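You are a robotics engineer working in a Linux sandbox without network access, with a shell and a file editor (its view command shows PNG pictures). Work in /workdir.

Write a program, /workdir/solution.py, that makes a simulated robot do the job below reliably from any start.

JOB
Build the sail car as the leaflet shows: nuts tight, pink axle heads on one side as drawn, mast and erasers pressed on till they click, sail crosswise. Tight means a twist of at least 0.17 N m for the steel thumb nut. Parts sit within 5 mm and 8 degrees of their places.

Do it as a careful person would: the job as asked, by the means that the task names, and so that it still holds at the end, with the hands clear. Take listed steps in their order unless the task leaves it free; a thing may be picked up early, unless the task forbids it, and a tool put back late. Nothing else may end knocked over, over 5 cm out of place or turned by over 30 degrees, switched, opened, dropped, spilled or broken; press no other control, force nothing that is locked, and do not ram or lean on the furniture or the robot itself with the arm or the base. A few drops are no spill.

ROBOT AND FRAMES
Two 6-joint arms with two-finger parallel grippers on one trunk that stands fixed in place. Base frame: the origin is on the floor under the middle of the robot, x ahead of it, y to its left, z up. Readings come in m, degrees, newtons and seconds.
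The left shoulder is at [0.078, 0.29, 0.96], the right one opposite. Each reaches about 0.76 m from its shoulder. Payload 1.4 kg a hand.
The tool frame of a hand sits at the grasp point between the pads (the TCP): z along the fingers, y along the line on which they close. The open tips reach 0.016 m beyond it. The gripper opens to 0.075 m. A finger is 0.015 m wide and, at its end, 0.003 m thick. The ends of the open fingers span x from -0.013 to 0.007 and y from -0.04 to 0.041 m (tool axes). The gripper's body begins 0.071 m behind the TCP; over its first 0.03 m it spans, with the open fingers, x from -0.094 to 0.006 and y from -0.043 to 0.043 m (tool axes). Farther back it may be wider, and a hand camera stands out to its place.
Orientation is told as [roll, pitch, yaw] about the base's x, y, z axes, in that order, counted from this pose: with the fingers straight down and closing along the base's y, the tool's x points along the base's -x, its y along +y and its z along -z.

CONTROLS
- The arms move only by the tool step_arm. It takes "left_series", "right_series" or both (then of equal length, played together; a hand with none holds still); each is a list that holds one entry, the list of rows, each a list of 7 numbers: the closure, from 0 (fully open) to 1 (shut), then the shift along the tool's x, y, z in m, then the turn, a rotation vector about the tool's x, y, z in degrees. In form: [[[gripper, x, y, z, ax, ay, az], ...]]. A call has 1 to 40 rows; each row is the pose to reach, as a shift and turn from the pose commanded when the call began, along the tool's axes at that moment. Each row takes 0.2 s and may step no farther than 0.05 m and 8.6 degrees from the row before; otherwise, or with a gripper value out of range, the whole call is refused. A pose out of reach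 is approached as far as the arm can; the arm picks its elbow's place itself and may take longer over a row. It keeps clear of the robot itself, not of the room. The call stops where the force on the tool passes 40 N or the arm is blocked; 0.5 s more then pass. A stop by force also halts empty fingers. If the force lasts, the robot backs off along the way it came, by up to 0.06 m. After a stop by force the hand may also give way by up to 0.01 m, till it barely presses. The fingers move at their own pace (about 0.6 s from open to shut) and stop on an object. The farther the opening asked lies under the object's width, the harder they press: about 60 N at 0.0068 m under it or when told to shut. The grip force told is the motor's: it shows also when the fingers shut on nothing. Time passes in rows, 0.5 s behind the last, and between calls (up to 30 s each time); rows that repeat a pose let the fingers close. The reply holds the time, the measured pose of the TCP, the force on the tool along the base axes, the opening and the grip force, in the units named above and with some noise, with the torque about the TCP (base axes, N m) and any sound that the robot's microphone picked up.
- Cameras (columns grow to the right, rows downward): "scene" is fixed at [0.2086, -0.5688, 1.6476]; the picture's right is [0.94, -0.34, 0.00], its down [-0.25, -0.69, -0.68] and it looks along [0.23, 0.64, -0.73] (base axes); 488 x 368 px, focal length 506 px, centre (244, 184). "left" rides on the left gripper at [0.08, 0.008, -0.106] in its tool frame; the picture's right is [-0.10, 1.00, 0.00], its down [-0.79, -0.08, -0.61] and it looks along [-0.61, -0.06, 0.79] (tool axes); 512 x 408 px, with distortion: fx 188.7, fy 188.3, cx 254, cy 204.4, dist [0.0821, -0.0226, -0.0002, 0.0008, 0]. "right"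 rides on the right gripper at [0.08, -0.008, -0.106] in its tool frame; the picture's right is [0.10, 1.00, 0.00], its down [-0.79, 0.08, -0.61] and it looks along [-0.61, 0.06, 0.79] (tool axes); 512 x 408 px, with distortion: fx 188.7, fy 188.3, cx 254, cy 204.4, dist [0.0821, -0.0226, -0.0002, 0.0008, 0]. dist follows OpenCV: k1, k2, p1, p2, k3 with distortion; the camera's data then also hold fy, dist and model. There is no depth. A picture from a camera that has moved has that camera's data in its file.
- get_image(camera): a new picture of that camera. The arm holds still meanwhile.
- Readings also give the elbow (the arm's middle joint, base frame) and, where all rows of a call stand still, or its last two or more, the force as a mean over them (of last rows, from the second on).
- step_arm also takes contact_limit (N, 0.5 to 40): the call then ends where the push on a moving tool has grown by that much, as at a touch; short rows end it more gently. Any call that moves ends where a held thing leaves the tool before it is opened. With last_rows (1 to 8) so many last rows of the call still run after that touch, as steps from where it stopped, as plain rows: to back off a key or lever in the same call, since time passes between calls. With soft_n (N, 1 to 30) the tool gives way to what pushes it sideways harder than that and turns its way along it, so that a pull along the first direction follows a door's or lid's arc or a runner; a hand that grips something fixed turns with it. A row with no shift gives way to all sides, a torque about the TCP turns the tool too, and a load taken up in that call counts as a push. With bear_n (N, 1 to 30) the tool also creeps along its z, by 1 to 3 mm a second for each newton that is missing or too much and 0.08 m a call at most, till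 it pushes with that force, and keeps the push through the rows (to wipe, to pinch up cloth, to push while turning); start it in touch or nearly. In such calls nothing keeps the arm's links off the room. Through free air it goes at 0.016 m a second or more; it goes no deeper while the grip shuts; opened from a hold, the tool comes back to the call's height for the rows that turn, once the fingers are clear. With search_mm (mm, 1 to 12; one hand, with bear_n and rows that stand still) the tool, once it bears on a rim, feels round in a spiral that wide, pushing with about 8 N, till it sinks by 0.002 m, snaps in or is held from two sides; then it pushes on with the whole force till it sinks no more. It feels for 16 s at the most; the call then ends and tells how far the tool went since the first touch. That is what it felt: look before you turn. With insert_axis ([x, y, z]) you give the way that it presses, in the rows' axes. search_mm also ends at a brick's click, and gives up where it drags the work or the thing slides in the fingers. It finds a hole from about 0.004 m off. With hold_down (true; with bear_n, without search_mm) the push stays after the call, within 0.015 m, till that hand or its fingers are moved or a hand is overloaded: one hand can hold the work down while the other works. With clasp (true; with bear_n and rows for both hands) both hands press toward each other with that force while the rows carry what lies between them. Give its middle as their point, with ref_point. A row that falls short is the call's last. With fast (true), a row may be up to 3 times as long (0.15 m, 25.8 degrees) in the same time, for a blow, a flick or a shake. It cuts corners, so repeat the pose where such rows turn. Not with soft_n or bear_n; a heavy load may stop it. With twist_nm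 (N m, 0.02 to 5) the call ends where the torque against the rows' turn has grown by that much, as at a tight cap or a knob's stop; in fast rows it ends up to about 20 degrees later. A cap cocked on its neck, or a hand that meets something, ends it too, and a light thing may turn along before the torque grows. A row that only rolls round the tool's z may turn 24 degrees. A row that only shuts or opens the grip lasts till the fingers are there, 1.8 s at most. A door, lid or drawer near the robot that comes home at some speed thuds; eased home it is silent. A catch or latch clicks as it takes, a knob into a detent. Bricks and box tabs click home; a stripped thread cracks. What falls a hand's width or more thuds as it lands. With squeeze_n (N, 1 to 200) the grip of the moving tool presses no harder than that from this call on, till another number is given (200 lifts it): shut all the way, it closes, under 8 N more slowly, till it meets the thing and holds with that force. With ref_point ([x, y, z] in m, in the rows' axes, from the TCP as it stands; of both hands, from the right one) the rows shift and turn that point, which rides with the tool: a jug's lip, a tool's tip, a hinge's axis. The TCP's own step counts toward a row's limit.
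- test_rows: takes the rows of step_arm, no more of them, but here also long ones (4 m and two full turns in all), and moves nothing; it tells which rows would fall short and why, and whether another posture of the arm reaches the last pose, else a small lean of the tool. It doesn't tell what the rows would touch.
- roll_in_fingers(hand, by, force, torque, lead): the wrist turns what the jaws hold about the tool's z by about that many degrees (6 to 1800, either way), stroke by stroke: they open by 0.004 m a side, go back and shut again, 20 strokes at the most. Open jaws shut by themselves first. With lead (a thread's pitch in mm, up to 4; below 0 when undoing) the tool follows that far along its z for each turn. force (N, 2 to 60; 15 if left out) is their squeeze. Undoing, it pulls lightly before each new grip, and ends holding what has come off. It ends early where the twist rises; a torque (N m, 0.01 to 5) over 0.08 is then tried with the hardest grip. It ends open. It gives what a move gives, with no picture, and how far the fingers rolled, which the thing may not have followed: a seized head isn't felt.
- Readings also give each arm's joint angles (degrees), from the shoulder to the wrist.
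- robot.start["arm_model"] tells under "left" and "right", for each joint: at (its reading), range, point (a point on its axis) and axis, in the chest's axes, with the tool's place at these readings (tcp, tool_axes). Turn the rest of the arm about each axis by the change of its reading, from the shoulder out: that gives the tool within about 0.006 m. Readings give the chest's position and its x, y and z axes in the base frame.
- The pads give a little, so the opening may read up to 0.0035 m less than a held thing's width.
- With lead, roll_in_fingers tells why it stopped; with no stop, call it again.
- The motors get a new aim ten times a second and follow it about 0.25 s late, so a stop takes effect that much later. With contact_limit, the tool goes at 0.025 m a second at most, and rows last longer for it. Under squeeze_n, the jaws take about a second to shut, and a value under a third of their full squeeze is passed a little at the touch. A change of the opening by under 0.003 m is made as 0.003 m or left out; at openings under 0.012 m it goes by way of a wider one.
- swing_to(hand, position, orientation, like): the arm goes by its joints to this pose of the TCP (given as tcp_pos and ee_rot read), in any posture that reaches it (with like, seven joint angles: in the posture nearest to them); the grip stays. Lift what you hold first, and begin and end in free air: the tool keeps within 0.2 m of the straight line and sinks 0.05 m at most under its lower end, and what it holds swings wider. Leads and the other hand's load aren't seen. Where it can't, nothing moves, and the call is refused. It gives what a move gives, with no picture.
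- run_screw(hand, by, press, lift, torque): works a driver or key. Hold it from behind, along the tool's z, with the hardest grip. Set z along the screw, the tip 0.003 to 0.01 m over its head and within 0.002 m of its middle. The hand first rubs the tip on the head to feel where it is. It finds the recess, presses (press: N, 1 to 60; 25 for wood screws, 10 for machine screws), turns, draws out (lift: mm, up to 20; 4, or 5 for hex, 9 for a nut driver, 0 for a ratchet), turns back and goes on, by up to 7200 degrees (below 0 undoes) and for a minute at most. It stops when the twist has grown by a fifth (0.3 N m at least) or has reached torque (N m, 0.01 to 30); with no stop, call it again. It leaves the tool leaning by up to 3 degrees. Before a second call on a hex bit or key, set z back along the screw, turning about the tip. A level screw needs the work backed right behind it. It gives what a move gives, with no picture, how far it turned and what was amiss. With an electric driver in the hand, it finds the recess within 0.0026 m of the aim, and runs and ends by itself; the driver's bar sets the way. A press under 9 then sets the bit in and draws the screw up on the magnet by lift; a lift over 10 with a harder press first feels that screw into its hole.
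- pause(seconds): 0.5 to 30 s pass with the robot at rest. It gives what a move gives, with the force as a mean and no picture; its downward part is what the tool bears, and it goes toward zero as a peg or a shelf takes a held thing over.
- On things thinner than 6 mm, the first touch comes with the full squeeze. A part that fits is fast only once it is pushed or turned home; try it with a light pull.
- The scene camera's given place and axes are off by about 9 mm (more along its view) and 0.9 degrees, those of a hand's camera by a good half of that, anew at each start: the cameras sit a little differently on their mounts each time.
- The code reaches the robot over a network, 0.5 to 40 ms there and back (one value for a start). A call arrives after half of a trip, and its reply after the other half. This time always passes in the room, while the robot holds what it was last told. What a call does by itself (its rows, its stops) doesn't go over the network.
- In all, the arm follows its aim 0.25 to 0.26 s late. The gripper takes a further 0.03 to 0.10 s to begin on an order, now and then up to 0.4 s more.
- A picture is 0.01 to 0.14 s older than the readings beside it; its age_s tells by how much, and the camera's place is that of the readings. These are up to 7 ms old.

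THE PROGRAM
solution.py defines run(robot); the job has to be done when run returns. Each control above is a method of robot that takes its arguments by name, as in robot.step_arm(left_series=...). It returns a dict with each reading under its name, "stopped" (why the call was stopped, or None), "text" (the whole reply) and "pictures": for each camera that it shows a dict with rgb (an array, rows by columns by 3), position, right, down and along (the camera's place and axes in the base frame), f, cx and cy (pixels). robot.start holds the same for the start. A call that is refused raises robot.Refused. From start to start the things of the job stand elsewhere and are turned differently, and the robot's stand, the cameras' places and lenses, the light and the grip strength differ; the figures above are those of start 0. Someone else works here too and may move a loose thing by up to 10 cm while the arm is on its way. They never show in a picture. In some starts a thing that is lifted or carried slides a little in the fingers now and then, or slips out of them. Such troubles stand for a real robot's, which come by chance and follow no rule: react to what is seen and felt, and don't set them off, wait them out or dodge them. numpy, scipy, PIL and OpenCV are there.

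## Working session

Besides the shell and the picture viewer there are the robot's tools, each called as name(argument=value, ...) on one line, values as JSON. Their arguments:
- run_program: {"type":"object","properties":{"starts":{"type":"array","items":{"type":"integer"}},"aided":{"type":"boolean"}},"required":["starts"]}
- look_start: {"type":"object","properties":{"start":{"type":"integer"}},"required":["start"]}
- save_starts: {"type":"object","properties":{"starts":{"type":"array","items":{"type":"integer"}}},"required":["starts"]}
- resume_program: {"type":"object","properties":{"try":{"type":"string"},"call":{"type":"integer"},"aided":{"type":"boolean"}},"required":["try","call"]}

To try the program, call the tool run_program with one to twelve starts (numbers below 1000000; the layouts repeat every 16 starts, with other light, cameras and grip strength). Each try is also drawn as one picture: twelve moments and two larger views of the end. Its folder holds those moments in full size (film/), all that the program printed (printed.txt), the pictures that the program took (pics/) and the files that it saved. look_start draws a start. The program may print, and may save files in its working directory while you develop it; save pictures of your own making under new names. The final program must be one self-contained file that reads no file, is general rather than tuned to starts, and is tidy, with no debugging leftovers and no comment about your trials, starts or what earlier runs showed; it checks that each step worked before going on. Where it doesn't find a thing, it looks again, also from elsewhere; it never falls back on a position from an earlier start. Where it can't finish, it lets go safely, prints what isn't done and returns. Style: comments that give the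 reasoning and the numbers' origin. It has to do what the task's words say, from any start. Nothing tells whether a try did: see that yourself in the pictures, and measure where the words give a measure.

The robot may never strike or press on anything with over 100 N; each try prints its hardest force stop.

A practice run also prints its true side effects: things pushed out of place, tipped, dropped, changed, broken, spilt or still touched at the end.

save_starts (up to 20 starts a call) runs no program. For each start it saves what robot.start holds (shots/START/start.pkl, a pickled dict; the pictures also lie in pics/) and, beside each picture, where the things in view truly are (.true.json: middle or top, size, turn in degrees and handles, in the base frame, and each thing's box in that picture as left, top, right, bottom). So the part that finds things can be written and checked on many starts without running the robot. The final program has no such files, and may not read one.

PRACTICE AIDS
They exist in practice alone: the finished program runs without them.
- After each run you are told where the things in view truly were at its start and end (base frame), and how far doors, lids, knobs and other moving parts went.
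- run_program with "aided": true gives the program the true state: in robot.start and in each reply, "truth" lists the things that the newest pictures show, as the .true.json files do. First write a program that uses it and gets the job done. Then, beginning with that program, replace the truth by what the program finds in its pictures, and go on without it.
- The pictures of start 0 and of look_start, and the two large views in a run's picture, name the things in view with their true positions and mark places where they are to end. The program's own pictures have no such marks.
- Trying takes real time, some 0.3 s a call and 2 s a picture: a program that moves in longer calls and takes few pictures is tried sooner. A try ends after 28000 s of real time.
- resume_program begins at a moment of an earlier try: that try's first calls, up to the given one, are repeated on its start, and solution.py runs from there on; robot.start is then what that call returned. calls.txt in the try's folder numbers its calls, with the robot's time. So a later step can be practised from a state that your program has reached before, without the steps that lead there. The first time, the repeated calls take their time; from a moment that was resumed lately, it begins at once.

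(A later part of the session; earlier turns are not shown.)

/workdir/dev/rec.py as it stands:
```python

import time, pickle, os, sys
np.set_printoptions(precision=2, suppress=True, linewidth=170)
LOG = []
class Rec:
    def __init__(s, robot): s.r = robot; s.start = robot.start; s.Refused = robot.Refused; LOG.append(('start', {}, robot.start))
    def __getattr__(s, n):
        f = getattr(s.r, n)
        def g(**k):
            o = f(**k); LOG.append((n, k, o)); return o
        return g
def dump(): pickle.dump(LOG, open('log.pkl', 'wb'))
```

```bash
cd /workdir; cat runs/011_start15/dbg.txt | head -150; ls runs/011_start15; cat dev/e8.py
```

```text
#48 t65 c0   home True [ 0.4 -0.4  0.2] [0.  0.1 0.1]
#49 t67 c0 fed to 3 part at [ 1.5 -0.4  6. ] [-0.1 -0.2  0.1] ["left joints allow a turn about the tool's z of: [120.0, -120.0]"]
#50 t71 c1 stroke total 100 nut [-26.9   0.1  52.7] lag [-0.01 -0.13  0.18 -0.06 -0.1  -0.38] [-0.04, 0.09, 0.04] gap 24.1 []
#51 t72 c1   grip left 42 gap 42.1
#52 t78 c1 back [-0.7 -0.7 -0.3 -0.1 -0.2  0. ]
#53 t0 c1 L1 l 0.84 n1473 x[ 1.6  1.2  0.2 -0.2 -0.1  0.2] | nut 0.72 n62 x[-0.1  0.1  0.5  0.   0.   0. ] p[-28.1   0.1  53.5] z[0. 0. 1.]
#54 t80 c1   grip left 0 20 gap 23.6
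#55 t87 c1 stroke total 299 nut [-26.9   0.3  52.9] lag [-0.01 -0.25  0.31 -0.18 -0.24 -0.34] [0.03, 0.13, 0.03] gap 23.6 []
#56 t88 c1   grip left 42 gap 41.6
#57 t94 c1 back [ 0.4 -0.6  0.2  0.1  0.2 -0.1]
#58 t0 c1 L2 l 0.78 n1484 x[-0.3  0.   0.  -0.1  0.   0. ] | nut 0.79 n64 x[-0.1  0.  -0.3  0.   0.   0. ] p[-28.1   0.   53.2] z[0. 0. 1.]
#59 t96 c1   grip left 0 20 gap 23.9
#60 t105 c1 stroke total 499 nut [-27.    1.1  53.9] lag [ 0.15  0.05  0.11 -0.16 -0.02 -0.21] [-0.04, 0.0, 0.07] gap 23.8 []
#61 t106 c1   grip left 42 gap 41.8
#62 t112 c1 back [-0.5 -0.9 -0.3  0.1  0.  -0.1]
#63 t0 c1 L3 l 0.78 n1496 x[-0.2 -0.1 -0.3  0.   0.   0. ] | nut 0.73 n64 x[-0.1  0.  -0.5  0.   0.   0. ] p[-28.1   0.   52.7] z[0. 0. 1.]
#64 t114 c1   grip left 0 20 gap 24.1
#65 t120 c1 stroke total 699 nut [-28.1  -0.6  53.5] lag [-0.06 -0.    0.28 -0.34  0.08 -0.16] [-0.08, 0.03, 0.07] gap 23.9 []
#66 t121 c1   grip left 42 gap 41.9
#67 t127 c1 back [ 0.8 -0.5 -0.1  0.2 -0.2  0.2]
#68 t0 c2 L4 l 0.78 n1488 x[-1.5  0.2  0.4 -0.1  0.  -0.2] | nut 0.70 n64 x[-0.2  0.1 -0.6  0.   0.   0. ] p[-28.2   0.1  52.1] z[0. 0. 1.]
#69 t129 c2   grip left 0 20 gap 23.6
#70 t139 c2 stroke total 899 nut [-27.    1.1  52.2] lag [ 0.16 -0.11  0.32 -0.24  0.04 -0.29] [0.03, -0.05, 0.1] gap 23.6 []
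#71 t140 c2   grip left 42 gap 41.6
#72 t146 c2 back [ 0.3  1.  -0.5  0.   0.   0.2]
#73 t0 c2 L5 l 0.78 n1494 x[-0.7 -0.8  0.   0.1  0.  -0.1] | nut 0.83 n65 x[-0.1  0.  -0.5  0.   0.   0. ] p[-28.1   0.   51.6] z[0. 0. 1.]
#74 t148 c2   grip left 0 20 gap 23.9
#75 t157 c2 stroke total 1098 nut [-27.7  -0.4  51.8] lag [-0.09 -0.09  0.35 -0.28  0.04 -0.48] [-0.02, 0.12, 0.03] gap 23.9 []
#76 t158 c2   grip left 42 gap 41.9
#77 t164 c2 back [-0.2  0.2  0.4 -0.1 -0.1  0.1]
#78 t0 c2 L6 l 0.77 n1506 x[-0.2 -0.3 -0.4  0.   0.   0.1] | nut 0.82 n64 x[-0.1  0.  -0.6  0.   0.   0. ] p[-28.1   0.   51. ] z[0. 0. 1.]
#79 t165 c2   grip left 0 20 gap 23.9
#80 t171 c2 stroke total 1298 nut [-28.   -0.1  51.8] lag [ 0.07  0.1   0.19 -0.26  0.33 -0.29] [-0.01, 0.07, 0.04] gap 23.9 []
#81 t172 c2   grip left 42 gap 41.9
#82 t178 c2 back [ 0.9  0.4  0.4 -0.1 -0.1  0.3]
#83 t0 c3 L7 l 0.78 n1494 x[-0.8 -0.2 -0.3  0.   0.  -0.1] | nut 0.75 n65 x[-0.2  0.  -0.7  0.   0.   0. ] p[-28.2   0.   50.3] z[0. 0. 1.]
#84 t180 c3   grip left 0 20 gap 23.6
#85 t190 c3 stroke total 1497 nut [-27.3   0.5  50.7] lag [ 0.01 -0.05  0.27 -0.22  0.01 -0.45] [-0.01, 0.03, 0.05] gap 23.6 []
#86 t191 c3   grip left 42 gap 41.6
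#87 t197 c3 back [-0.1  0.1 -1.1  0.3  0.  -0.2]
#88 t0 c3 L8 l 0.77 n1491 x[-0.6  0.   0.4 -0.1  0.  -0.1] | nut 0.75 n65 x[-0.2  0.  -0.5  0.   0.   0. ] p[-28.2   0.   49.8] z[0. 0. 1.]
#89 t199 c3   grip left 0 20 gap 23.9
#90 t208 c3 stroke total 1697 nut [-27.7   0.   50.3] lag [ 0.05  0.01  0.38 -0.43  0.31 -0.48] [-0.08, 0.08, 0.04] gap 23.9 []
#91 t209 c3   grip left 42 gap 41.9
#92 t215 c3 back [-1.   0.1  0.4 -0.1  0.1 -0.2]
#93 t0 c3 L9 l 0.78 n1501 x[ 0.8  0.3 -0.1 -0.1  0.   0.1] | nut 0.70 n64 x[-0.1  0.  -0.4  0.   0.   0. ] p[-28.1   0.   49.3] z[0. 0. 1.]
#94 t217 c3   grip left 0 20 gap 23.9
#95 t226 c3 stroke total 1896 nut [-27.8  -0.4  49.4] lag [-0.11 -0.13  0.37 -0.4  -0.04 -0.3 ] [0.0, 0.13, 0.07] gap 23.6 []
#96 t226 c3   grip left 42 gap 41.6
#97 t233 c3 back [-0.6 -1.   0.2  0.  -0.1 -0.1]
#98 t0 c4 L10 l 0.78 n1499 x[1.  0.2 0.3 0.  0.1 0.1] | nut 0.73 n64 x[-0.1  0.  -0.6  0.   0.   0. ] p[-28.1   0.   48.8] z[0. 0. 1.]
#99 t234 c4   grip left 0 20 gap 23.9
#100 t243 c4 stroke total 2096 nut [-27.4   0.4  49.7] lag [ 0.03 -0.2   0.69 -0.75 -0.07 -0.38] [-0.1, -0.06, 0.04] gap 23.8 []
#101 t244 c4   grip left 42 gap 41.8
#102 t250 c4 back [ 0.2  0.3 -0.3 -0.1 -0.1 -0.2]
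#103 t0 c4 L11 l 0.78 n1493 x[0.2 0.1 0.2 0.  0.  0.1] | nut 0.75 n65 x[-0.1  0.  -0.7  0.   0.   0. ] p[-28.1   0.   48.1] z[0. 0. 1.]
#104 t252 c4   grip left 0 20 gap 24.1
#105 t261 c4 stroke total 2294 nut [-27.3   0.4  47.8] lag [ 0.14 -0.41  0.8  -0.61  0.18 -1.44] [-0.04, -0.05, 0.14] gap 23.9 []
#106 t262 c4   grip left 42 gap 41.9
#107 t268 c4 back [ 0.2 -0.7 -0.7 -0.3  0.1  0.2]
#108 t0 c4 L12 l 0.78 n1517 x[-0.2  0.1  0.   0.   0.   0. ] | nut 0.71 n64 x[-0.1  0.  -0.2  0.   0.   0. ] p[-28.1   0.   47.9] z[0. 0. 1.]
#109 t270 c4   grip left 0 20 gap 23.9
calls.txt
dbg.txt
film
film.png
log.pkl
look001l.jpg
look002l.jpg
look003l.jpg
look004l.jpg
look005l.jpg
look006l.jpg
look007l.jpg
look008l.jpg
look009l.jpg
look010l.jpg
look011l.jpg
look012l.jpg
pics
printed.txt
solution.py
def feed_test(c, arm, place, contact, depth):
    at = arm.hold[:3, 3]
    T = lambda h: c.tool_for(arm, shifted(place, h * Z))
    c.glide(arm, T(contact + 2.5), 9)
    c.home_in(arm, T(contact + 2), at, 0.6, Z, 3)
    for h in (3,):
        c.glide(arm, T(h), 5, free=False)
        dbg('fed to', h, 'part at', r1(arm.load.p - place[:3, 3]), r1(turn_of(arm.load.T @ inv(place))), said())
def run(robot):
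    robot = Rec(robot)
    try:
        c, extra = restore(Handling, robot)
        arm = getattr(c, extra['arm']); nut = arm.load; place = extra['place']
        feed_test(c, arm, place, 12, 12)
        G = inv(arm.hold); stud = place[:3, 3] * [1, 1, 0]
        def T(yaw, z): return turned(pose(stud + z * Z, place[:3, :3]) @ G, yaw * Z, stud)
        yaw, z, total = 0, 53, 0
        for k in range(12):
            ys = np.arange(yaw, -101, -10)
            try:
                c.send({arm: arm.paced([arm.aim] + [arm.flaws.joints(T(y, z - 1.5)) + arm.droop for y in ys], 45, 8)}, twist_nm=0.2)
            except Trouble as t:
                dbg('stop', t, said()); stopped = True
            else: stopped = False
            total += yaw - turn_of(arm.T @ inv(T(0, z)))[2]
            dbg('stroke total %.0f' % total, 'nut', r1(nut.p), 'lag', np.round(arm.aim - arm.q, 2), LOG[-1][2][arm.name + '_ft_torque'], 'gap %.1f' % arm.gap, said()[1:])
            arm.load = None
            c.grip(arm, 42)
            if stopped: c.anchor(arm)
            now = turn_of(arm.T @ inv(T(0, z)))[2]
            c.follow(arm, [arm.flaws.joints(T(y, z)) for y in np.linspace(now, 100, 20)], 45)
            dbg('back', r1(offset(T(100, z), arm.T)))
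            nut.T = pose(stud + z * Z)
            c.look([arm], {nut: spread(0.3, 0.3, 1.5, 0.3, 0.3, 0.3)}); z = nut.p[2]
            if stopped: checkpoint(c, 'tight', arm=arm.name, G=G, place=place); break
            yaw = 100
            c.grip(arm, 0, 20)
            arm.load = nut; arm.hold = inv(G)
    finally:
        dump()
```

```bash
cd /workdir; wc -l src/*.py dev/*.py; cat mk.sh; cat src/a_head.py src/c_kin.py
```

```text
    98 src/a_head.py
   490 src/b_vision.py
    61 src/c_kin.py
   228 src/d_kit.py
   205 src/e_arm.py
   149 src/f_move.py
   248 src/g_see.py
   174 src/h_handle.py
    13 dev/armfit.py
    29 dev/armfit2.py
    62 dev/ba.py
    46 dev/base.py
    64 dev/dbg.py
    22 dev/e1.py
    29 dev/e2.py
    32 dev/e3.py
    55 dev/e4.py
    62 dev/e5.py
    12 dev/e6.py
    35 dev/e7.py
    40 dev/e8.py
    82 dev/geo.py
    29 dev/kin.py
    19 dev/lib.py
    12 dev/rec.py
    13 dev/sheet.py
    29 dev/t1.py
    29 dev/t2.py
     7 dev/t3.py
    16 dev/t4.py
    36 dev/t5.py
    32 dev/t6.py
    24 dev/t7.py
    80 dev/wire.py
    79 dev/wire2.py
  2641 total
#!/bin/bash
# usage: mk.sh [dev files...]  -> solution.py
cd /workdir; cat src/[a-i]_*.py dev/rec.py dev/dbg.py "$@" > solution.py; python -m py_compile solution.py
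import copy
import itertools

import cv2
import numpy as np
from scipy.linalg import block_diag
from scipy.spatial import ConvexHull
from scipy.spatial.transform import Rotation

X, Y, Z = np.eye(3)


# ---------------------------------------------------------------------------------------------
# Poses: 4 x 4 matrices. Lengths are in mm and angles in degrees, except at the robot's calls.
# ---------------------------------------------------------------------------------------------

def unit(v):
    v = np.asarray(v, float)
    return v / np.maximum(np.linalg.norm(v, axis=-1, keepdims=True), 1e-12)


def turn(vector):
    """The rotation matrix of a rotation vector in degrees."""
    return cv2.Rodrigues(np.radians(np.asarray(vector, float)))[0]


def turn_of(R):
    """The rotation vector, in degrees, of a rotation matrix or a pose."""
    return Rotation.from_matrix(R[:3, :3]).as_rotvec(degrees=True)


def pose(p=(0, 0, 0), R=None):
    T = np.eye(4)
    T[:3, 3] = p
    if R is not None:
        T[:3, :3] = R
    return T


def inv(T):
    return pose(-T[:3, :3].T @ T[:3, 3], T[:3, :3].T)


def apply(T, points):
    return np.asarray(points, float) @ T[:3, :3].T + T[:3, 3]


def nudge(step):
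    """The pose of six numbers: a shift and a rotation vector."""
    return pose(step[:3], turn(step[3:]))


def offset(A, B):
    """The six numbers that lead from pose A to pose B, in A's axes."""
    D = inv(A) @ B
    return np.r_[D[:3, 3], turn_of(D)]


def shifted(T, shift):
    return pose(shift) @ T


def turned(T, vector, about):
    """T after a rotation about a point; vector and point are in the frame that T is given in."""
    R = turn(vector)
    return pose(about - R @ about, R) @ T


def angle(a, b):
    return np.degrees(np.arccos(np.clip(unit(a) @ unit(b), -1, 1)))


def swing(a, b):
    """The shortest rotation vector that takes direction a to direction b."""
    axis = np.cross(unit(a), unit(b))
    if np.linalg.norm(axis) < 1e-9:
        axis = np.cross(a, X if abs(unit(a)[0]) < 0.9 else Y)
    return unit(axis) * angle(a, b)


def along(p, direction):
    """A pose at p whose z axis has the given direction."""
    return pose(p, turn(swing(Z, direction)))


def rms(values):
    return float(np.sqrt(np.mean(np.square(values))))



def spread(*deviations):
    """The covariance of independent numbers with these standard deviations."""
    return np.diag(np.square(deviations).astype(float))


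def between(A, B, share):
    """The pose on the straight way from A to B."""
    return A @ nudge(share * offset(A, B))


# ---------------------------------------------------------------------------------------------
# An arm's geometry, as robot.start["arm_model"] gives it. side is +1 (left) or -1 (right).
# ---------------------------------------------------------------------------------------------

ROOT = np.array([60.0, 300.0, 0.0])     # the left arm's first joint, from the chest
SHOULDER, UPPER, FORE, WRIST, HAND = 20.0, 264.0, 252.24, 74.0, 166.5      # the links' lengths
BEND = 13.76                            # the elbow's reading when the arm is straight
ASIDE = 44.0                            # the TCP lies this far off the roll axis, along the tool's x
LOWEST = np.array([-148.0, -88, 2, -88, 2, -118])
HIGHEST = np.array([173.0, 118, 175, 88, 178, 118])
DOWN = np.diag([-1.0, 1.0, -1.0])       # the tool's axes at roll, pitch, yaw = 0


def spin(axis, degrees):
    """Rotation matrices about x, y or z (axis 0, 1 or 2) for one angle or many."""
    a, i, j = np.radians(degrees), (axis + 1) % 3, (axis + 2) % 3
    R = np.zeros(np.shape(a) + (3, 3))
    R[..., axis, axis] = 1
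    R[..., i, i] = R[..., j, j] = np.cos(a)
    R[..., j, i], R[..., i, j] = np.sin(a), -np.sin(a)
    return R


def chain(q, side):
    """For six joint angles: a point on each joint's axis, those axes, and the tool's pose from the chest."""
    A = spin(2, -side * q[0])
    upper, fore, B = A @ spin(1, [q[1], q[1] + q[2] - BEND, q[1] + q[2] + q[3]])
    C = B @ spin(0, -side * (q[4] - 90))
    R = C @ spin(2, -side * q[5])
    points = np.cumsum([ROOT * [1, side, 1], SHOULDER * A[:, 0], UPPER * upper[:, 2], FORE * fore[:, 2],
                        WRIST * B[:, 2], HAND * C[:, 2]], axis=0)
    axes = np.array([-side * Z, A[:, 1], A[:, 1], A[:, 1], -side * B[:, 0], -side * C[:, 2]])
    return points, axes, pose(points[5] + ASIDE * R[:, 0], R)


def jacobian(q, side, at=(0, 0, 0)):
    """How a point of the tool shifts and turns (chest's axes) for each degree of each joint."""
    points, axes, T = chain(q, side)
    return np.vstack([np.radians(np.cross(axes, apply(T, at) - points)).T, axes.T])


def solve_joints(T, side):
    """The joint angles for one tool pose or many (from the chest), and the reach to spare in mm."""
    R = T[..., :3, :3]
    w = T[..., :3, 3] - HAND * R[..., 2] - ASIDE * R[..., 0] - ROOT * [1, side, 1]
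    bearing = np.degrees(np.arctan2(w[..., 1], w[..., 0]))
    M = spin(2, -bearing) @ R
    pitch = np.degrees(np.arctan2(M[..., 0, 2], M[..., 2, 2])) % 360
    lean = -np.degrees(np.arcsin(np.clip(M[..., 1, 2], -1, 1)))
    N = spin(0, -lean) @ spin(1, -pitch) @ M
    roll = np.degrees(np.arctan2(N[..., 1, 0], N[..., 0, 0]))
    out = np.hypot(w[..., 0], w[..., 1]) - SHOULDER - WRIST * np.sin(np.radians(pitch))
    up = w[..., 2] - WRIST * np.cos(np.radians(pitch))
    span = np.hypot(out, up)
    bend = np.arccos(np.clip((span ** 2 - UPPER ** 2 - FORE ** 2) / (2 * UPPER * FORE), -1, 1))
    shoulder = np.degrees(np.arctan2(out, up) - np.arctan2(FORE * np.sin(bend), UPPER + FORE * np.cos(bend)))
    elbow = np.degrees(bend) + BEND
    q = np.stack([-side * bearing, shoulder, elbow, pitch - shoulder - elbow, 90 - side * lean, -side * roll], -1)
    return q, UPPER + FORE - span
```

```bash
cd /workdir; cat src/d_kit.py src/e_arm.py
```

```text
# ---------------------------------------------------------------------------------------------
# The kit. Its sizes were measured in close-up pictures. The board's frame has its origin in the
# middle of the board's top, x toward the car's nose, y to the car's left and z up.
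# ---------------------------------------------------------------------------------------------

# Colours as they look on a face that points up and on one that points sideways.
SLATE, TABLE = ((85, 115, 135), (70, 60, 45)), ((175, 175, 135), (105, 105, 80))
PLY, GROOVE = ((190, 190, 155), (65, 60, 40)), ((120, 120, 100), (70, 65, 45))
WOOD, CORK = ((140, 115, 80), (65, 50, 30)), ((130, 115, 80), (85, 75, 50))
TYRE, BLUE = ((170, 185, 165), (105, 120, 105)), ((30, 60, 140), (20, 40, 95))
GREEN, YELLOW = ((55, 160, 95), (25, 90, 45)), ((185, 175, 55), (130, 120, 30))
PINK, CEDAR = ((185, 130, 185), (130, 85, 130)), ((185, 175, 130), (140, 125, 90))
PURPLE, WHITE = ((100, 60, 160), (65, 35, 110)), ((195, 210, 215), (125, 135, 135))
RED, ORANGE = ((160, 50, 50), (115, 35, 35)), ((205, 125, 45), (140, 80, 25))
GREY, HOLE = ((55, 62, 66), (35, 40, 40)), ((35, 35, 30), (30, 30, 25))

TABLE_TOP = -11.0           # the board is 11 mm thick
BOARD_HEIGHT = 751.0        # of its top, over the floor
CHASSIS_TOP, DECK_TOP, STUD_TOP = 32.0, 40.0, 52.0
STUD_X, AXLE_X, MAST_X = 28.0, 58.0, 102.5
WHEEL_Y, WHEEL_RADIUS, HUB_HALF = 47.5, 25.5, 10.8
AXLE_LENGTH, HEAD_LENGTH, MAST_LENGTH, COLLAR_TOP = 159.0, 14.0, 162.0, 60.0
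NUT_HEIGHT, ERASER_LENGTH, SAIL_HEIGHT = 14.0, 37.0, 75.0
WHEEL_STORES = ((0, 190), (0, 270), (-25, -190), (-25, -270))
HUB_STORES = ((50, -190), (50, -270))
AXLE_STORES = (-120, 120)

# How far off a thing may be, in mm and degrees: lying level or tilted, between the pads, and in the cradle.
LEVEL, TILTED = spread(1.5, 1.5, 0.3, 0.5, 0.5, 3), spread(2, 2, 0.7, 6, 6, 6)
SNUG, SLIPPED = spread(1, 0.4, 1, 0.6, 2, 0.6), spread(5, 0.5, 5, 1.5, 12, 1.5)
CRADLED = spread(0.4, 0.4, 0.05, 0.05, 0.05, 0.3)


def fence(x, y, half_x, half_y, bar, height):
    """Four low bars round a part's place."""
    x0, x1, y0, y1, z = x - half_x, x + half_x, y - half_y, y + half_y, (0, height)
    return [box((x0, x0 + bar), (y0, y1), z, WOOD), box((x1 - bar, x1), (y0, y1), z, WOOD),
            box((x0 + bar, x1 - bar), (y0, y0 + bar), z, WOOD), box((x0 + bar, x1 - bar), (y1 - bar, y1), z, WOOD)]


def make_board():
    """The board with its label, the chassis' cradle, and the holders of the other parts."""
    solids = [box((-150, 150), (-350, 350), (TABLE_TOP, 0), SLATE), box((-145, -131), (-60, 60), (0, 0.2), WHITE),
              box((-97.6, -85.7), (-24, 24), (0, 22), WOOD), box((121, 132.6), (-24, 24), (0, 22), WOOD),
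              box((-85.7, 121), (-24, 24), (0, 14), WOOD), box((107.3, 132.7), (-182.7, -157.3), (0, 22), WOOD),
              rod(0, 7.4, 4.7, 4.7, WOOD, (125, 105))]
    for s in (-1, 1):
        solids.append(box((-25.8, 25.8), (s * 35.8, s * 45.4), (0, 26), WOOD))
        solids.append(box((-145, -85), (-255 + s * 46, -255 + s * 53.7), (0, 8), WOOD))
        for x in (-AXLE_X, AXLE_X):
            solids += fence(x, s * WHEEL_Y, 22, 11.7, 3.3, 5.8)
    for x, y in WHEEL_STORES:
        solids += fence(x, y, 22, 12, 3.1, 5.8)
    for x, y in HUB_STORES:
        solids += fence(x, y, 12, 23.1, 3.2, 3.2)
    for x, y in itertools.product(AXLE_STORES, (205, 285)):
        for x0, x1, top in ((-14, -5.6, 16.7), (-5.6, 5.6, 12), (5.6, 14, 16.7)):
            solids.append(box((x + x0, x + x1), (y - 3.8, y + 3.8), (0, top), WOOD))
    return Thing('board', solids)


def make_table():
    """The table round the board, and the room taken by the leaning leaflet and by the tub behind the board."""
    leaflet = [(x + 0.75 * (z - TABLE_TOP), y, z) for x in (180, 230) for y in (-400, 400) for z in (TABLE_TOP, 260)]
    return Thing('table', [box((-197, 400), (-520, 480), (TABLE_TOP - 25, TABLE_TOP), TABLE, False),
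                           Hull(leaflet, (BEYOND, BEYOND), False),
                           box((115, 400), (-650, -365), (TABLE_TOP, 100), (BEYOND, BEYOND), False)])


def make_shelf():
    """The plate that carries the arms, in the chest's frame."""
    return Thing('shelf', [box((-90, 170), (-430, 430), (-110, -65), GREY, False)])


def ground(points):
    """The height of the board or the table under the points."""
    return np.where((np.abs(points[..., :2]) <= (150, 350)).all(-1), 0, TABLE_TOP)


def make_chassis():
    width, height, a, b = (-35, 35), (14.5, CHASSIS_TOP), AXLE_X - 5.8, AXLE_X + 5.8
    solids = [box(x, width, height, PLY) for x in ((-85, -b), (-a, a), (b, 85))]
    solids += [box((85, 120), (-20, 20), height, PLY), rod(31, CHASSIS_TOP + 0.05, 5.75, 5.75, HOLE, (MAST_X, 0))]
    for s in (-1, 1):
        solids += [box((s * a, s * b), width, (14.5, 21), GROOVE), rod(CHASSIS_TOP, STUD_TOP, 3, 3, STEEL, (s * STUD_X, 0))]
    return Thing('chassis', solids)


def spins(step, flips=False):
    """Turns about a part's own z, so many degrees apart; with `flips` also with that axis reversed."""
    turns = [pose(R=spin(2, a)) for a in np.arange(0, 360, step)]
    return np.array(turns + [pose(R=spin(0, 180)) @ T for T in turns if flips])


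def grasp(point, pitch, depth, frame=np.eye(3)):
    """
    A tool pose in a part's frame. The fingers close along the frame's y and come down its z, pitched about
    y. The part's `point` lies between the pads, `depth` from their tips and in the middle of their width.
    """
    R = frame @ spin(1, -pitch) @ DOWN
    return pose(point - R @ [1 - 0.3 * max(depth - 6, 0), 0, TIP - depth], R)


class Part(Thing):
    """
    A loose part. likes: the poses in which it looks the same. grasps: rows of (tool pose, width between the
    pads, cost). squeeze: in N. rests: how it can lie on a flat top. way_out: the lift that frees it.
    """

    def __init__(self, name, solids, T, likes, grasps, squeeze, rests, way_out=20.0):
        super().__init__(name, solids, T)
        self.likes, self.squeeze, self.rests, self.way_out = likes, squeeze, rests, way_out
        self.grasps, self.widths, self.costs = (np.array(column) for column in zip(*grasps))
        self.round = len(likes) > 4
        self.known = self.sure = self.stored = T is not None
        self.doubt, self.fitted, self.roomy = LEVEL, False, {}

    def lose(self):
        self.known = self.sure = self.stored = self.fitted = False


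def make_deck():
    solids = [box((-80, 80), (-28, 28), (-4, 4), GREEN)]
    solids += [rod(-4.05, 4.05, 4.3, 4.3, HOLE, (x, 0)) for x in (-STUD_X, STUD_X)]
    grasps = [(grasp(0 * Z, pitch, depth), 56, abs(depth - 3) / 2)
              for pitch in range(-45, 46, 5) for depth in (0, 1, 2, 3)]
    return Part('deck', solids, pose((-115, -255, 12), spin(2, 90)), spins(180, True), grasps, 25, [pose(4 * Z)])


def make_nut():
    """A twelve-sided head, 10 mm high, on a boss. The origin lies halfway up the whole."""
    half = NUT_HEIGHT / 2
    solids = [rod(-3, half, 11.85, 11.85, STEEL), rod(-half, -3, 7, 7, STEEL), rod(-half - 0.05, half + 0.05, 3.5, 3.5, HOLE)]
    grasps = [(grasp(2 * Z, pitch, depth), 23.5, (6 - depth) / 2) for pitch in range(-180, 180, 5) for depth in (2, 4, 6)]
    return Part('nut', solids, None, spins(10), grasps, 20, [pose(half * Z), along(half * Z, -Z), along(11.7 * Z, X)])


def make_wheel(x, y):
    solids = [rod(-5.9, 5.9, WHEEL_RADIUS, WHEEL_RADIUS, TYRE), rod(-6, 6, 24.7, 24.7, BLUE),
              rod(-HUB_HALF, HUB_HALF, 9.3, 9.3, CORK), rod(-HUB_HALF - 0.05, HUB_HALF + 0.05, 6.3, 6.3, HOLE)]
    # By the faces, between the rim and the hub; a wheel that has fallen over only by the tyre.
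    grasps = [(grasp(19 * Y, pitch, 5, spin(0, -90)), 12, (pitch / 30) ** 2) for pitch in range(-40, 41, 10)]
    grasps += [(grasp(0 * Z, pitch, 4), 51, 6) for pitch in range(-60, 61, 10)]
    rests = [along(WHEEL_RADIUS * Z, X), pose(12.8 * Z, spin(1, 16))]
    return Part('wheel', solids, along((x, y, WHEEL_RADIUS), Y), spins(10, True), grasps, 20, rests)


def pencil(start, length, radius, paint):
    """A pencil's shaft from `start` on, its sharpened cone and its lead."""
    return [rod(start, length - 15, radius, radius, paint), rod(length - 15, length - 4.4, radius, 2.3, CEDAR),
            rod(length - 4.4, length, 2.3, 0.8, HOLE if paint is YELLOW else paint)]


def make_axle(x):
    solids = [rod(0, HEAD_LENGTH, 8.3, 8.3, PINK)] + pencil(HEAD_LENGTH, AXLE_LENGTH, 4.85, YELLOW)
    # By the head, so that it can be pushed all the way in.
    grasps = [(grasp(height * Z, pitch, depth), 16.5, abs(height - 7) / 2 + (8 - depth) / 3)
              for pitch in range(-170, 171, 10) if abs(pitch) > 40 for height in (5, 7) for depth in (5, 8)]
    return Part('axle', solids, along((x, 318.5, 17.1), -Y), spins(10), grasps, 30, [along(8.3 * Z, (1, 0, -0.025))])


def make_eraser(name, paint, T):
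    """A cap eraser: its opening lies at the origin, and z runs to its closed end."""
    solids = [rod(0, 28.5, 8.3, 8.3, paint), rod(28.5, ERASER_LENGTH, 8.3, 3.8, paint),
              rod(-0.05, 1, 6.6, 6.6, 0.55 * np.array(paint))]
    grasps = [(grasp(height * Z, pitch, depth), 16.5, abs(height - 20) / 4 + (6 - depth) / 2)
              for pitch in range(-150, 151, 10) for height in (16, 20) for depth in (4, 6)]
    return Part(name, solids, T, spins(10), grasps, 25, [along(8.3 * Z, X)])


def make_mast():
    solids = pencil(0, MAST_LENGTH, 5.35, PURPLE) + [rod(COLLAR_TOP - 5, COLLAR_TOP, 7.6, 7.6, TYRE)]
    # The lower the grasp, the less a slant in the fingers moves the foot.
    grasps = [(grasp(height * Z, pitch, 12), 10, height / 30)
              for pitch in range(-130, 131, 10) for height in range(40, 131, 10) if abs(height - COLLAR_TOP) > 15]
    return Part('mast', solids, pose((120, -170, 0)), spins(10), grasps, 40, [along(5.3 * Z, (1, 0, 0.04))], 35)


def make_sail():
    height = (0, SAIL_HEIGHT)
    solids = [box((-0.9, 0.9), (-45.6, 45.6), height, WHITE), rod(*height, 7.2, 7.2, WHITE),
              rod(-0.05, SAIL_HEIGHT + 0.05, 5.6, 5.6, HOLE)]
    solids += [box((-1, 1), (s * 18.8, s * 34.3), height, RED) for s in (-1, 1)]
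    # By the tube, a finger on either side of the card, which lets them close up to 30 degrees askew.
    grasps = [(grasp(level * Z, pitch, 7, spin(2, 90 + skew)), 14.5, (skew / 20) ** 2)
              for pitch in range(-100, 101, 10) for skew in range(-30, 31, 10) for level in (62, 69)]
    return Part('sail', solids, pose((120, -275, 0)), spins(180), grasps, 10, [along(7.2 * Z, X) @ pose(R=spin(1, 0))])


# ---------------------------------------------------------------------------------------------
# A hand's shape, in the tool frame of the left one; the right one is its mirror image in y.
# ---------------------------------------------------------------------------------------------

TIP = 15.5          # the fingertips reach this far beyond the TCP
FULL_GAP = 75.0

# The fingers' outline as the hand's camera sees it: the finger's side (0: the rail), and the corners.
OUTLINE = ((-1, ((7.25, -1.66, 11.77), (7.43, -6.22, -14.96), (7.77, -23.03, -56.2), (6.3, -24.52, -63.27), (-40, -24.09, -63.42))),
           (-1, ((-53.45, -1.75, -41.74), (-18.3, 0, -0.18), (-5.13, 0, 14.53), (6.95, 0, 13.65))),
           (1, ((-41.98, 25.21, -69.89), (3.92, 24.64, -70.3), (7.11, 22.29, -51.8), (7.73, 6.48, -15.38), (6.21, 2.38, 13.69))),
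           (1, ((3.01, 0, 14.53), (-5.62, 0, 14.79), (-18.73, 0, 0.04), (-49.49, 1.84, -36.65))),
           (1, ((7.16, -12.2, -65.35), (6.92, -31.99, -65.25))),
           (0, ((-0.68, -1.3, -71.55), (-0.47, -19.4, -71.66))))


def make_finger(outward):
    """A thin wedge at the tip and a thick one behind it; the pad lies in the plane y = 0."""
    waist = [(7.5, 0, -15), (7.5, 6.5, -15), (-31, 0, -15), (-31, 3, -15)]
    tip = [(x, y, TIP) for x in (7.2, -5.2) for y in (0, 2.4)]
    root = [(7.5, 23, -54), (7, 25, -70), (7, 0, -70), (-42, 25, -70), (-78, 0, -70), (-78, 3, -70)]
    heel = [(x, y, z) for x, z in ((-55, -44), (-55, -70), (-96, -70), (-96, -62)) for y in (0, 8)]
    return Thing('finger', [Hull(np.array(corners) * [1, outward, 1], GREY, False)
                            for corners in (waist + tip, waist + root, heel)])


def make_palm(side):
    """The gripper's body, its motor, and the camera on its stick."""
    camera = list(itertools.product((-18, 18), (-17, 17), (-32, 2))) @ spin(1, 37.5)
    return Thing('palm', [box((-94, 7), (-47, 47), (-101, -69), GREY, False),
                          rod(-150, -101, 36, 36, GREY, (-ASIDE, 0), False),
                          Round((-15, 0, -135), (85, 8 * side, -126), 7, 7, GREY, False),
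                          Hull(camera + [80, 8 * side, -106], GREY, False)])


def make_link(length, radius):
    return Thing('link', [rod(-radius, length + radius, radius, radius, (BEYOND, BEYOND), seen=False)])


# ---------------------------------------------------------------------------------------------
# An arm: where its hand truly is, and how it has to be told to get somewhere.
# ---------------------------------------------------------------------------------------------

STIFFNESS = np.array([80.0, 80, 80, 10, 10, 10])        # N m a radian that a joint trails its aim
FRICTION = np.array([0.17, 0.3, 0.17, 0.27, 0.27, 0.24])    # degrees that a moving joint trails for friction
PARKED = np.array([0.0, 0, 100, 75, 90, 0])             # folded up in front of its shoulder, clear of the kit


class Trouble(Exception):
    """Something has gone otherwise than planned."""


class NoWay(Trouble):
    """No clear way was found; nothing has moved."""


class Flaws:
    """
    The readings miss the hand by some mm and degrees. Nearly all of that comes from the joints' zeros, their
    sag under the arm's weight, the board's place and the camera's mount. These 24 numbers are fitted to the
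    places that the camera has found for the hand. What is left over is passed on to postures near by.
    """
    PRIOR = np.r_[[2.5] * 6, 0.01, 0.2, 0.3, 0.8, 0.8, 0.5, 20, 20, 4, 0.3, 0.3, 2, 0.5, 0.5, 0.5, 0.2, 0.2, 0.2] ** 2
    NEAR, ANEW = spread(0.7, 0.7, 0.7, 0.12, 0.12, 0.12), spread(0.25, 0.25, 0.25, 0.05, 0.05, 0.05)

    def __init__(self, side, chest):
        self.side, self.chest, self.x, self.fixes = side, chest, np.zeros(24), []
        self.postures, self.weights = np.zeros((0, 6)), np.zeros((0, 6))
        self.slopes, self.inverse = np.zeros((0, 24)), np.zeros((0, 0))

    @property
    def base(self):
        """The chest's pose in the board's frame."""
        return nudge(self.x[12:18]) @ self.chest

    def weight(self, q):
        """The torques, in N m, of about a kilogram each at the elbow, the wrist and the gripper."""
        points, axes, T = chain(q, self.side)
        levers = np.array([points[2], points[3], apply(T, (-40, 0, -130))])[:, None] - points
        return -0.00981 * (np.cross(axes, levers)[..., 2] * (np.arange(6) < [[2], [3], [6]])).sum(0)

    def bent(self, q):
        return q + self.x[:6] + self.x[6:12] * self.weight(q)

    def likeness(self, q):
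        return np.exp(-0.5 * (((q - self.postures) / [15, 15, 20, 25, 25, 40]) ** 2).sum(1))

    def tip(self, q):
        return nudge(self.x[18:] + self.NEAR @ (self.likeness(q) @ self.weights))

    def pose(self, q):
        """The tool's true pose at these readings."""
        return self.base @ chain(self.bent(q), self.side)[2] @ self.tip(q)

    def joints(self, T):
        """The readings at which the tool truly has this pose."""
        q = solve_joints(inv(self.base) @ T, self.side)[0]
        for _ in range(2):
            q = q + solve_joints(inv(self.base) @ T @ inv(self.tip(q)), self.side)[0] - self.bent(q)
        return q

    def many_joints(self, T):
        """The same, roughly, for many poses; and the reach that is left to the arm as it is told."""
        q, spare = solve_joints(inv(self.base) @ T, self.side)
        typical = np.array([0.0, 40, 80, 40, 90, 0])
        q = q + typical - self.bent(typical)
        told = (UPPER + FORE) * (1 - np.cos(np.radians(np.maximum(q[..., 2] - BEND, 0)) / 2))
        return q, np.minimum(spare, told)

    def slope(self, q):
        """The tool's pose without the part passed on, and how it goes with each of the 24 numbers."""
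        bent = self.bent(q)
        flange = chain(bent, self.side)[2]
        T = self.base @ flange @ nudge(self.x[18:])
        J = block_diag(flange[:3, :3].T, flange[:3, :3].T) @ jacobian(bent, self.side)
        board = block_diag(T[:3, :3].T, T[:3, :3].T)
        board[:3, 3:] = T[:3, :3].T @ np.radians(np.cross(np.eye(3), T[:3, 3])).T
        return T, np.c_[J, J * self.weight(q), board, np.eye(6)]

    def learn(self, q, T, doubt):
        self.fixes = self.fixes[-44:] + [(q, T, doubt)]
        self.postures = np.array([fix[0] for fix in self.fixes])
        rest = np.kron([self.likeness(q) for q in self.postures], self.NEAR)
        rest += block_diag(*[fix[2] + self.ANEW for fix in self.fixes])
        for _ in range(3 if len(self.fixes) < 4 else 1):
            poses, slopes = zip(*[self.slope(q) for q in self.postures])
            self.slopes = np.vstack(slopes)
            misses = np.concatenate([offset(T, fix[1]) for T, fix in zip(poses, self.fixes)])
            self.inverse = np.linalg.inv(self.slopes * self.PRIOR @ self.slopes.T + rest)
            weights = self.inverse @ (misses + self.slopes @ self.x)
            self.x, self.weights = self.PRIOR * (weights @ self.slopes), weights.reshape(-1, 6)

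    def doubt(self, q):
        """The covariance of pose(q), in the tool's frame."""
        slope = self.slope(q)[1]
        shared = slope * self.PRIOR @ self.slopes.T + np.kron(self.likeness(q), self.NEAR)
        return slope * self.PRIOR @ slope.T + self.NEAR + self.ANEW - shared @ self.inverse @ shared.T


class Arm:
    """q: the joints as read. aim: as last told. T: the tool's true pose. load, hold: a part, and its pose in the tool."""

    def __init__(self, name, start):
        self.name, self.side = name, 1 if name == 'left' else -1
        self.chest = pose(1000 * np.asarray(start['chest position']), np.array(start['chest axes']).T)
        self.flaws = Flaws(self.side, self.chest)
        self.palm, self.fingers = make_palm(self.side), [make_finger(-1), make_finger(1)]
        self.links = [make_link(FORE, 34), make_link(WRIST - 10, 36), make_link(0, 38)]
        self.hand = [self.palm] + self.fingers
        self.load = self.hold = None
        self.take(start)
        self.aim, self.droop, self.opening = self.q, np.zeros(6), FULL_GAP
        self.mount = inv(self.read) @ View(start['pictures'][name]).T

    def take(self, reply):
        R = Rotation.from_euler('xyz', reply[self.name + '_ee_rot'], degrees=True).as_matrix() @ DOWN
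        self.read = pose(1000 * np.asarray(reply[self.name + '_tcp_pos']), R)
        self.q = solve_joints(inv(self.chest) @ self.read, self.side)[0]
        self.gap = 1000 * reply[self.name + '_finger_gap']
        self.refresh()

    def refresh(self):
        self.T = self.flaws.pose(self.q)
        self.show()

    def show(self, q=None, T=None, gap=None):
        """Puts the arm's model, with its load, in a posture (by default the present one) and returns its things."""
        if q is None:
            q, T = self.q, self.T
        points, _, flange = chain(self.flaws.bent(q), self.side)
        base = self.flaws.base
        points, T = apply(base, points), base @ flange if T is None else T
        self.palm.T = T
        for finger, outward in zip(self.fingers, (-1, 1)):
            finger.T = T @ pose(outward * (self.gap if gap is None else gap) / 2 * Y)
        for link, a, b in zip(self.links, points[2:], points[3:]):
            link.T = along(a, b - a)
        if self.load:
            self.load.T = T @ self.hold
        return self.things

    @property
    def things(self):
        return self.hand + self.links + ([self.load] if self.load else [])

    def rows(self, aims):
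        """step_arm's rows for a series of joint aims."""
        origin, closure = chain(self.aim, self.side)[2], float(np.clip(1 - self.opening / FULL_GAP, 0, 1))
        steps = [offset(origin, chain(q, self.side)[2]) for q in aims]
        return [[closure, *map(float, step[:3] / 1000), *map(float, step[3:])] for step in steps]

    def paced(self, corners, pace=45.0, degrees=8.0):
        """Joint aims, a row apart, through the corners; a row goes `pace` mm or so many degrees at the most."""
        corners = np.array(corners)
        fine = np.vstack([corners[:1]] + [np.linspace(a, b, 2 + int(np.abs(b - a).max() / 3))[1:]
                                          for a, b in zip(corners, corners[1:])])
        poses = [chain(q, self.side)[2] for q in fine]
        steps = np.array([offset(A, B) for A, B in zip(poses, poses[1:])])
        lengths = np.maximum(np.linalg.norm(steps[:, :3], axis=1) / pace, np.linalg.norm(steps[:, 3:], axis=1) / degrees)
        way = np.r_[0, np.cumsum(lengths + 1e-9)]
        # A soft arm swings, so the speed builds up and dies down over two rows.
        for n in itertools.count(1):
            speed = np.minimum(1, np.minimum(np.arange(1, n + 1), np.arange(n, 0, -1)) / 2.5)
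            if speed.sum() >= way[-1]:
                at = np.cumsum(speed) / speed.sum() * way[-1]
                return list(np.array([np.interp(at, way, column) for column in fine.T]).T)

    def strain(self, q, force, at):
        """By how many degrees the joints' aims must lead, for a point `at` of the tool to push with this force."""
        J = jacobian(self.flaws.bent(q), self.side, at)[:3]
        return np.degrees(np.degrees(J.T @ (self.flaws.base[:3, :3].T @ force)) / 1000 / STIFFNESS)

    def unease(self, T):
        """For many tool poses: how awkward each is (infinite out of reach), and the joints."""
        q, spare = self.flaws.many_joints(T)
        margin = np.minimum(q - LOWEST, HIGHEST - q).min(-1)
        cost = (np.maximum(45 - spare, 0) / 20) ** 2 + (np.maximum(20 - margin, 0) / 10) ** 2
        cost += ((q[..., 4] - 90) / 70) ** 2 + (q[..., 5] / 150) ** 2
        # A nearly straight arm sticks: it needs 10 mm to spare, which bends the elbow by 22 degrees.
        return np.where((spare > 10) & (margin > 4), cost, np.inf), q

    def calibrate(self, views):
        """Finds the camera's place on the hand from the outline of the open fingers."""
        points, runs = [], []
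        for finger, corners in OUTLINE:
            corners = (np.array(corners) + finger * FULL_GAP / 2 * Y) * [1, self.side, 1]
            for a, b in zip(corners, corners[1:]):
                for share in np.linspace(0.08, 0.92, 4 + int(np.linalg.norm(b - a) / 2)):
                    points.append(a + share * (b - a))
                    runs.append(unit(b - a))
        points, runs = apply(inv(self.mount), points), np.array(runs) @ self.mount[:3, :3]
        run = views[0].pixels(points + 0.1 * runs) - views[0].pixels(points)
        dark_to_light = np.tile(weigh(np.full(3, 0.9)), (len(points), 1))
        sets = [Edges(view, points, self.side * unit(run[:, ::-1] * [-1, 1]), dark_to_light, np.ones(len(points)))
                for view in views]
        doubt = spread(3.5, 3.5, 5.5, 0.35, 0.35, 0.35)     # as the task gives it: 5 mm and half a degree
        start = guess(sets, lambda shifts, turns: [v.pixels((points - shifts[:, None]) @ turns) for v in views], doubt)
        x, _, hits = settle(lambda x: [v.pixels(apply(inv(nudge(x)), points)) for v in views], sets,
                            np.linalg.inv(doubt), (4, 3, 2, 1.5), start)
        if hits.mean() > 0.6:
            self.mount = self.mount @ nudge(x)
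        return hits.mean() > 0.6
```

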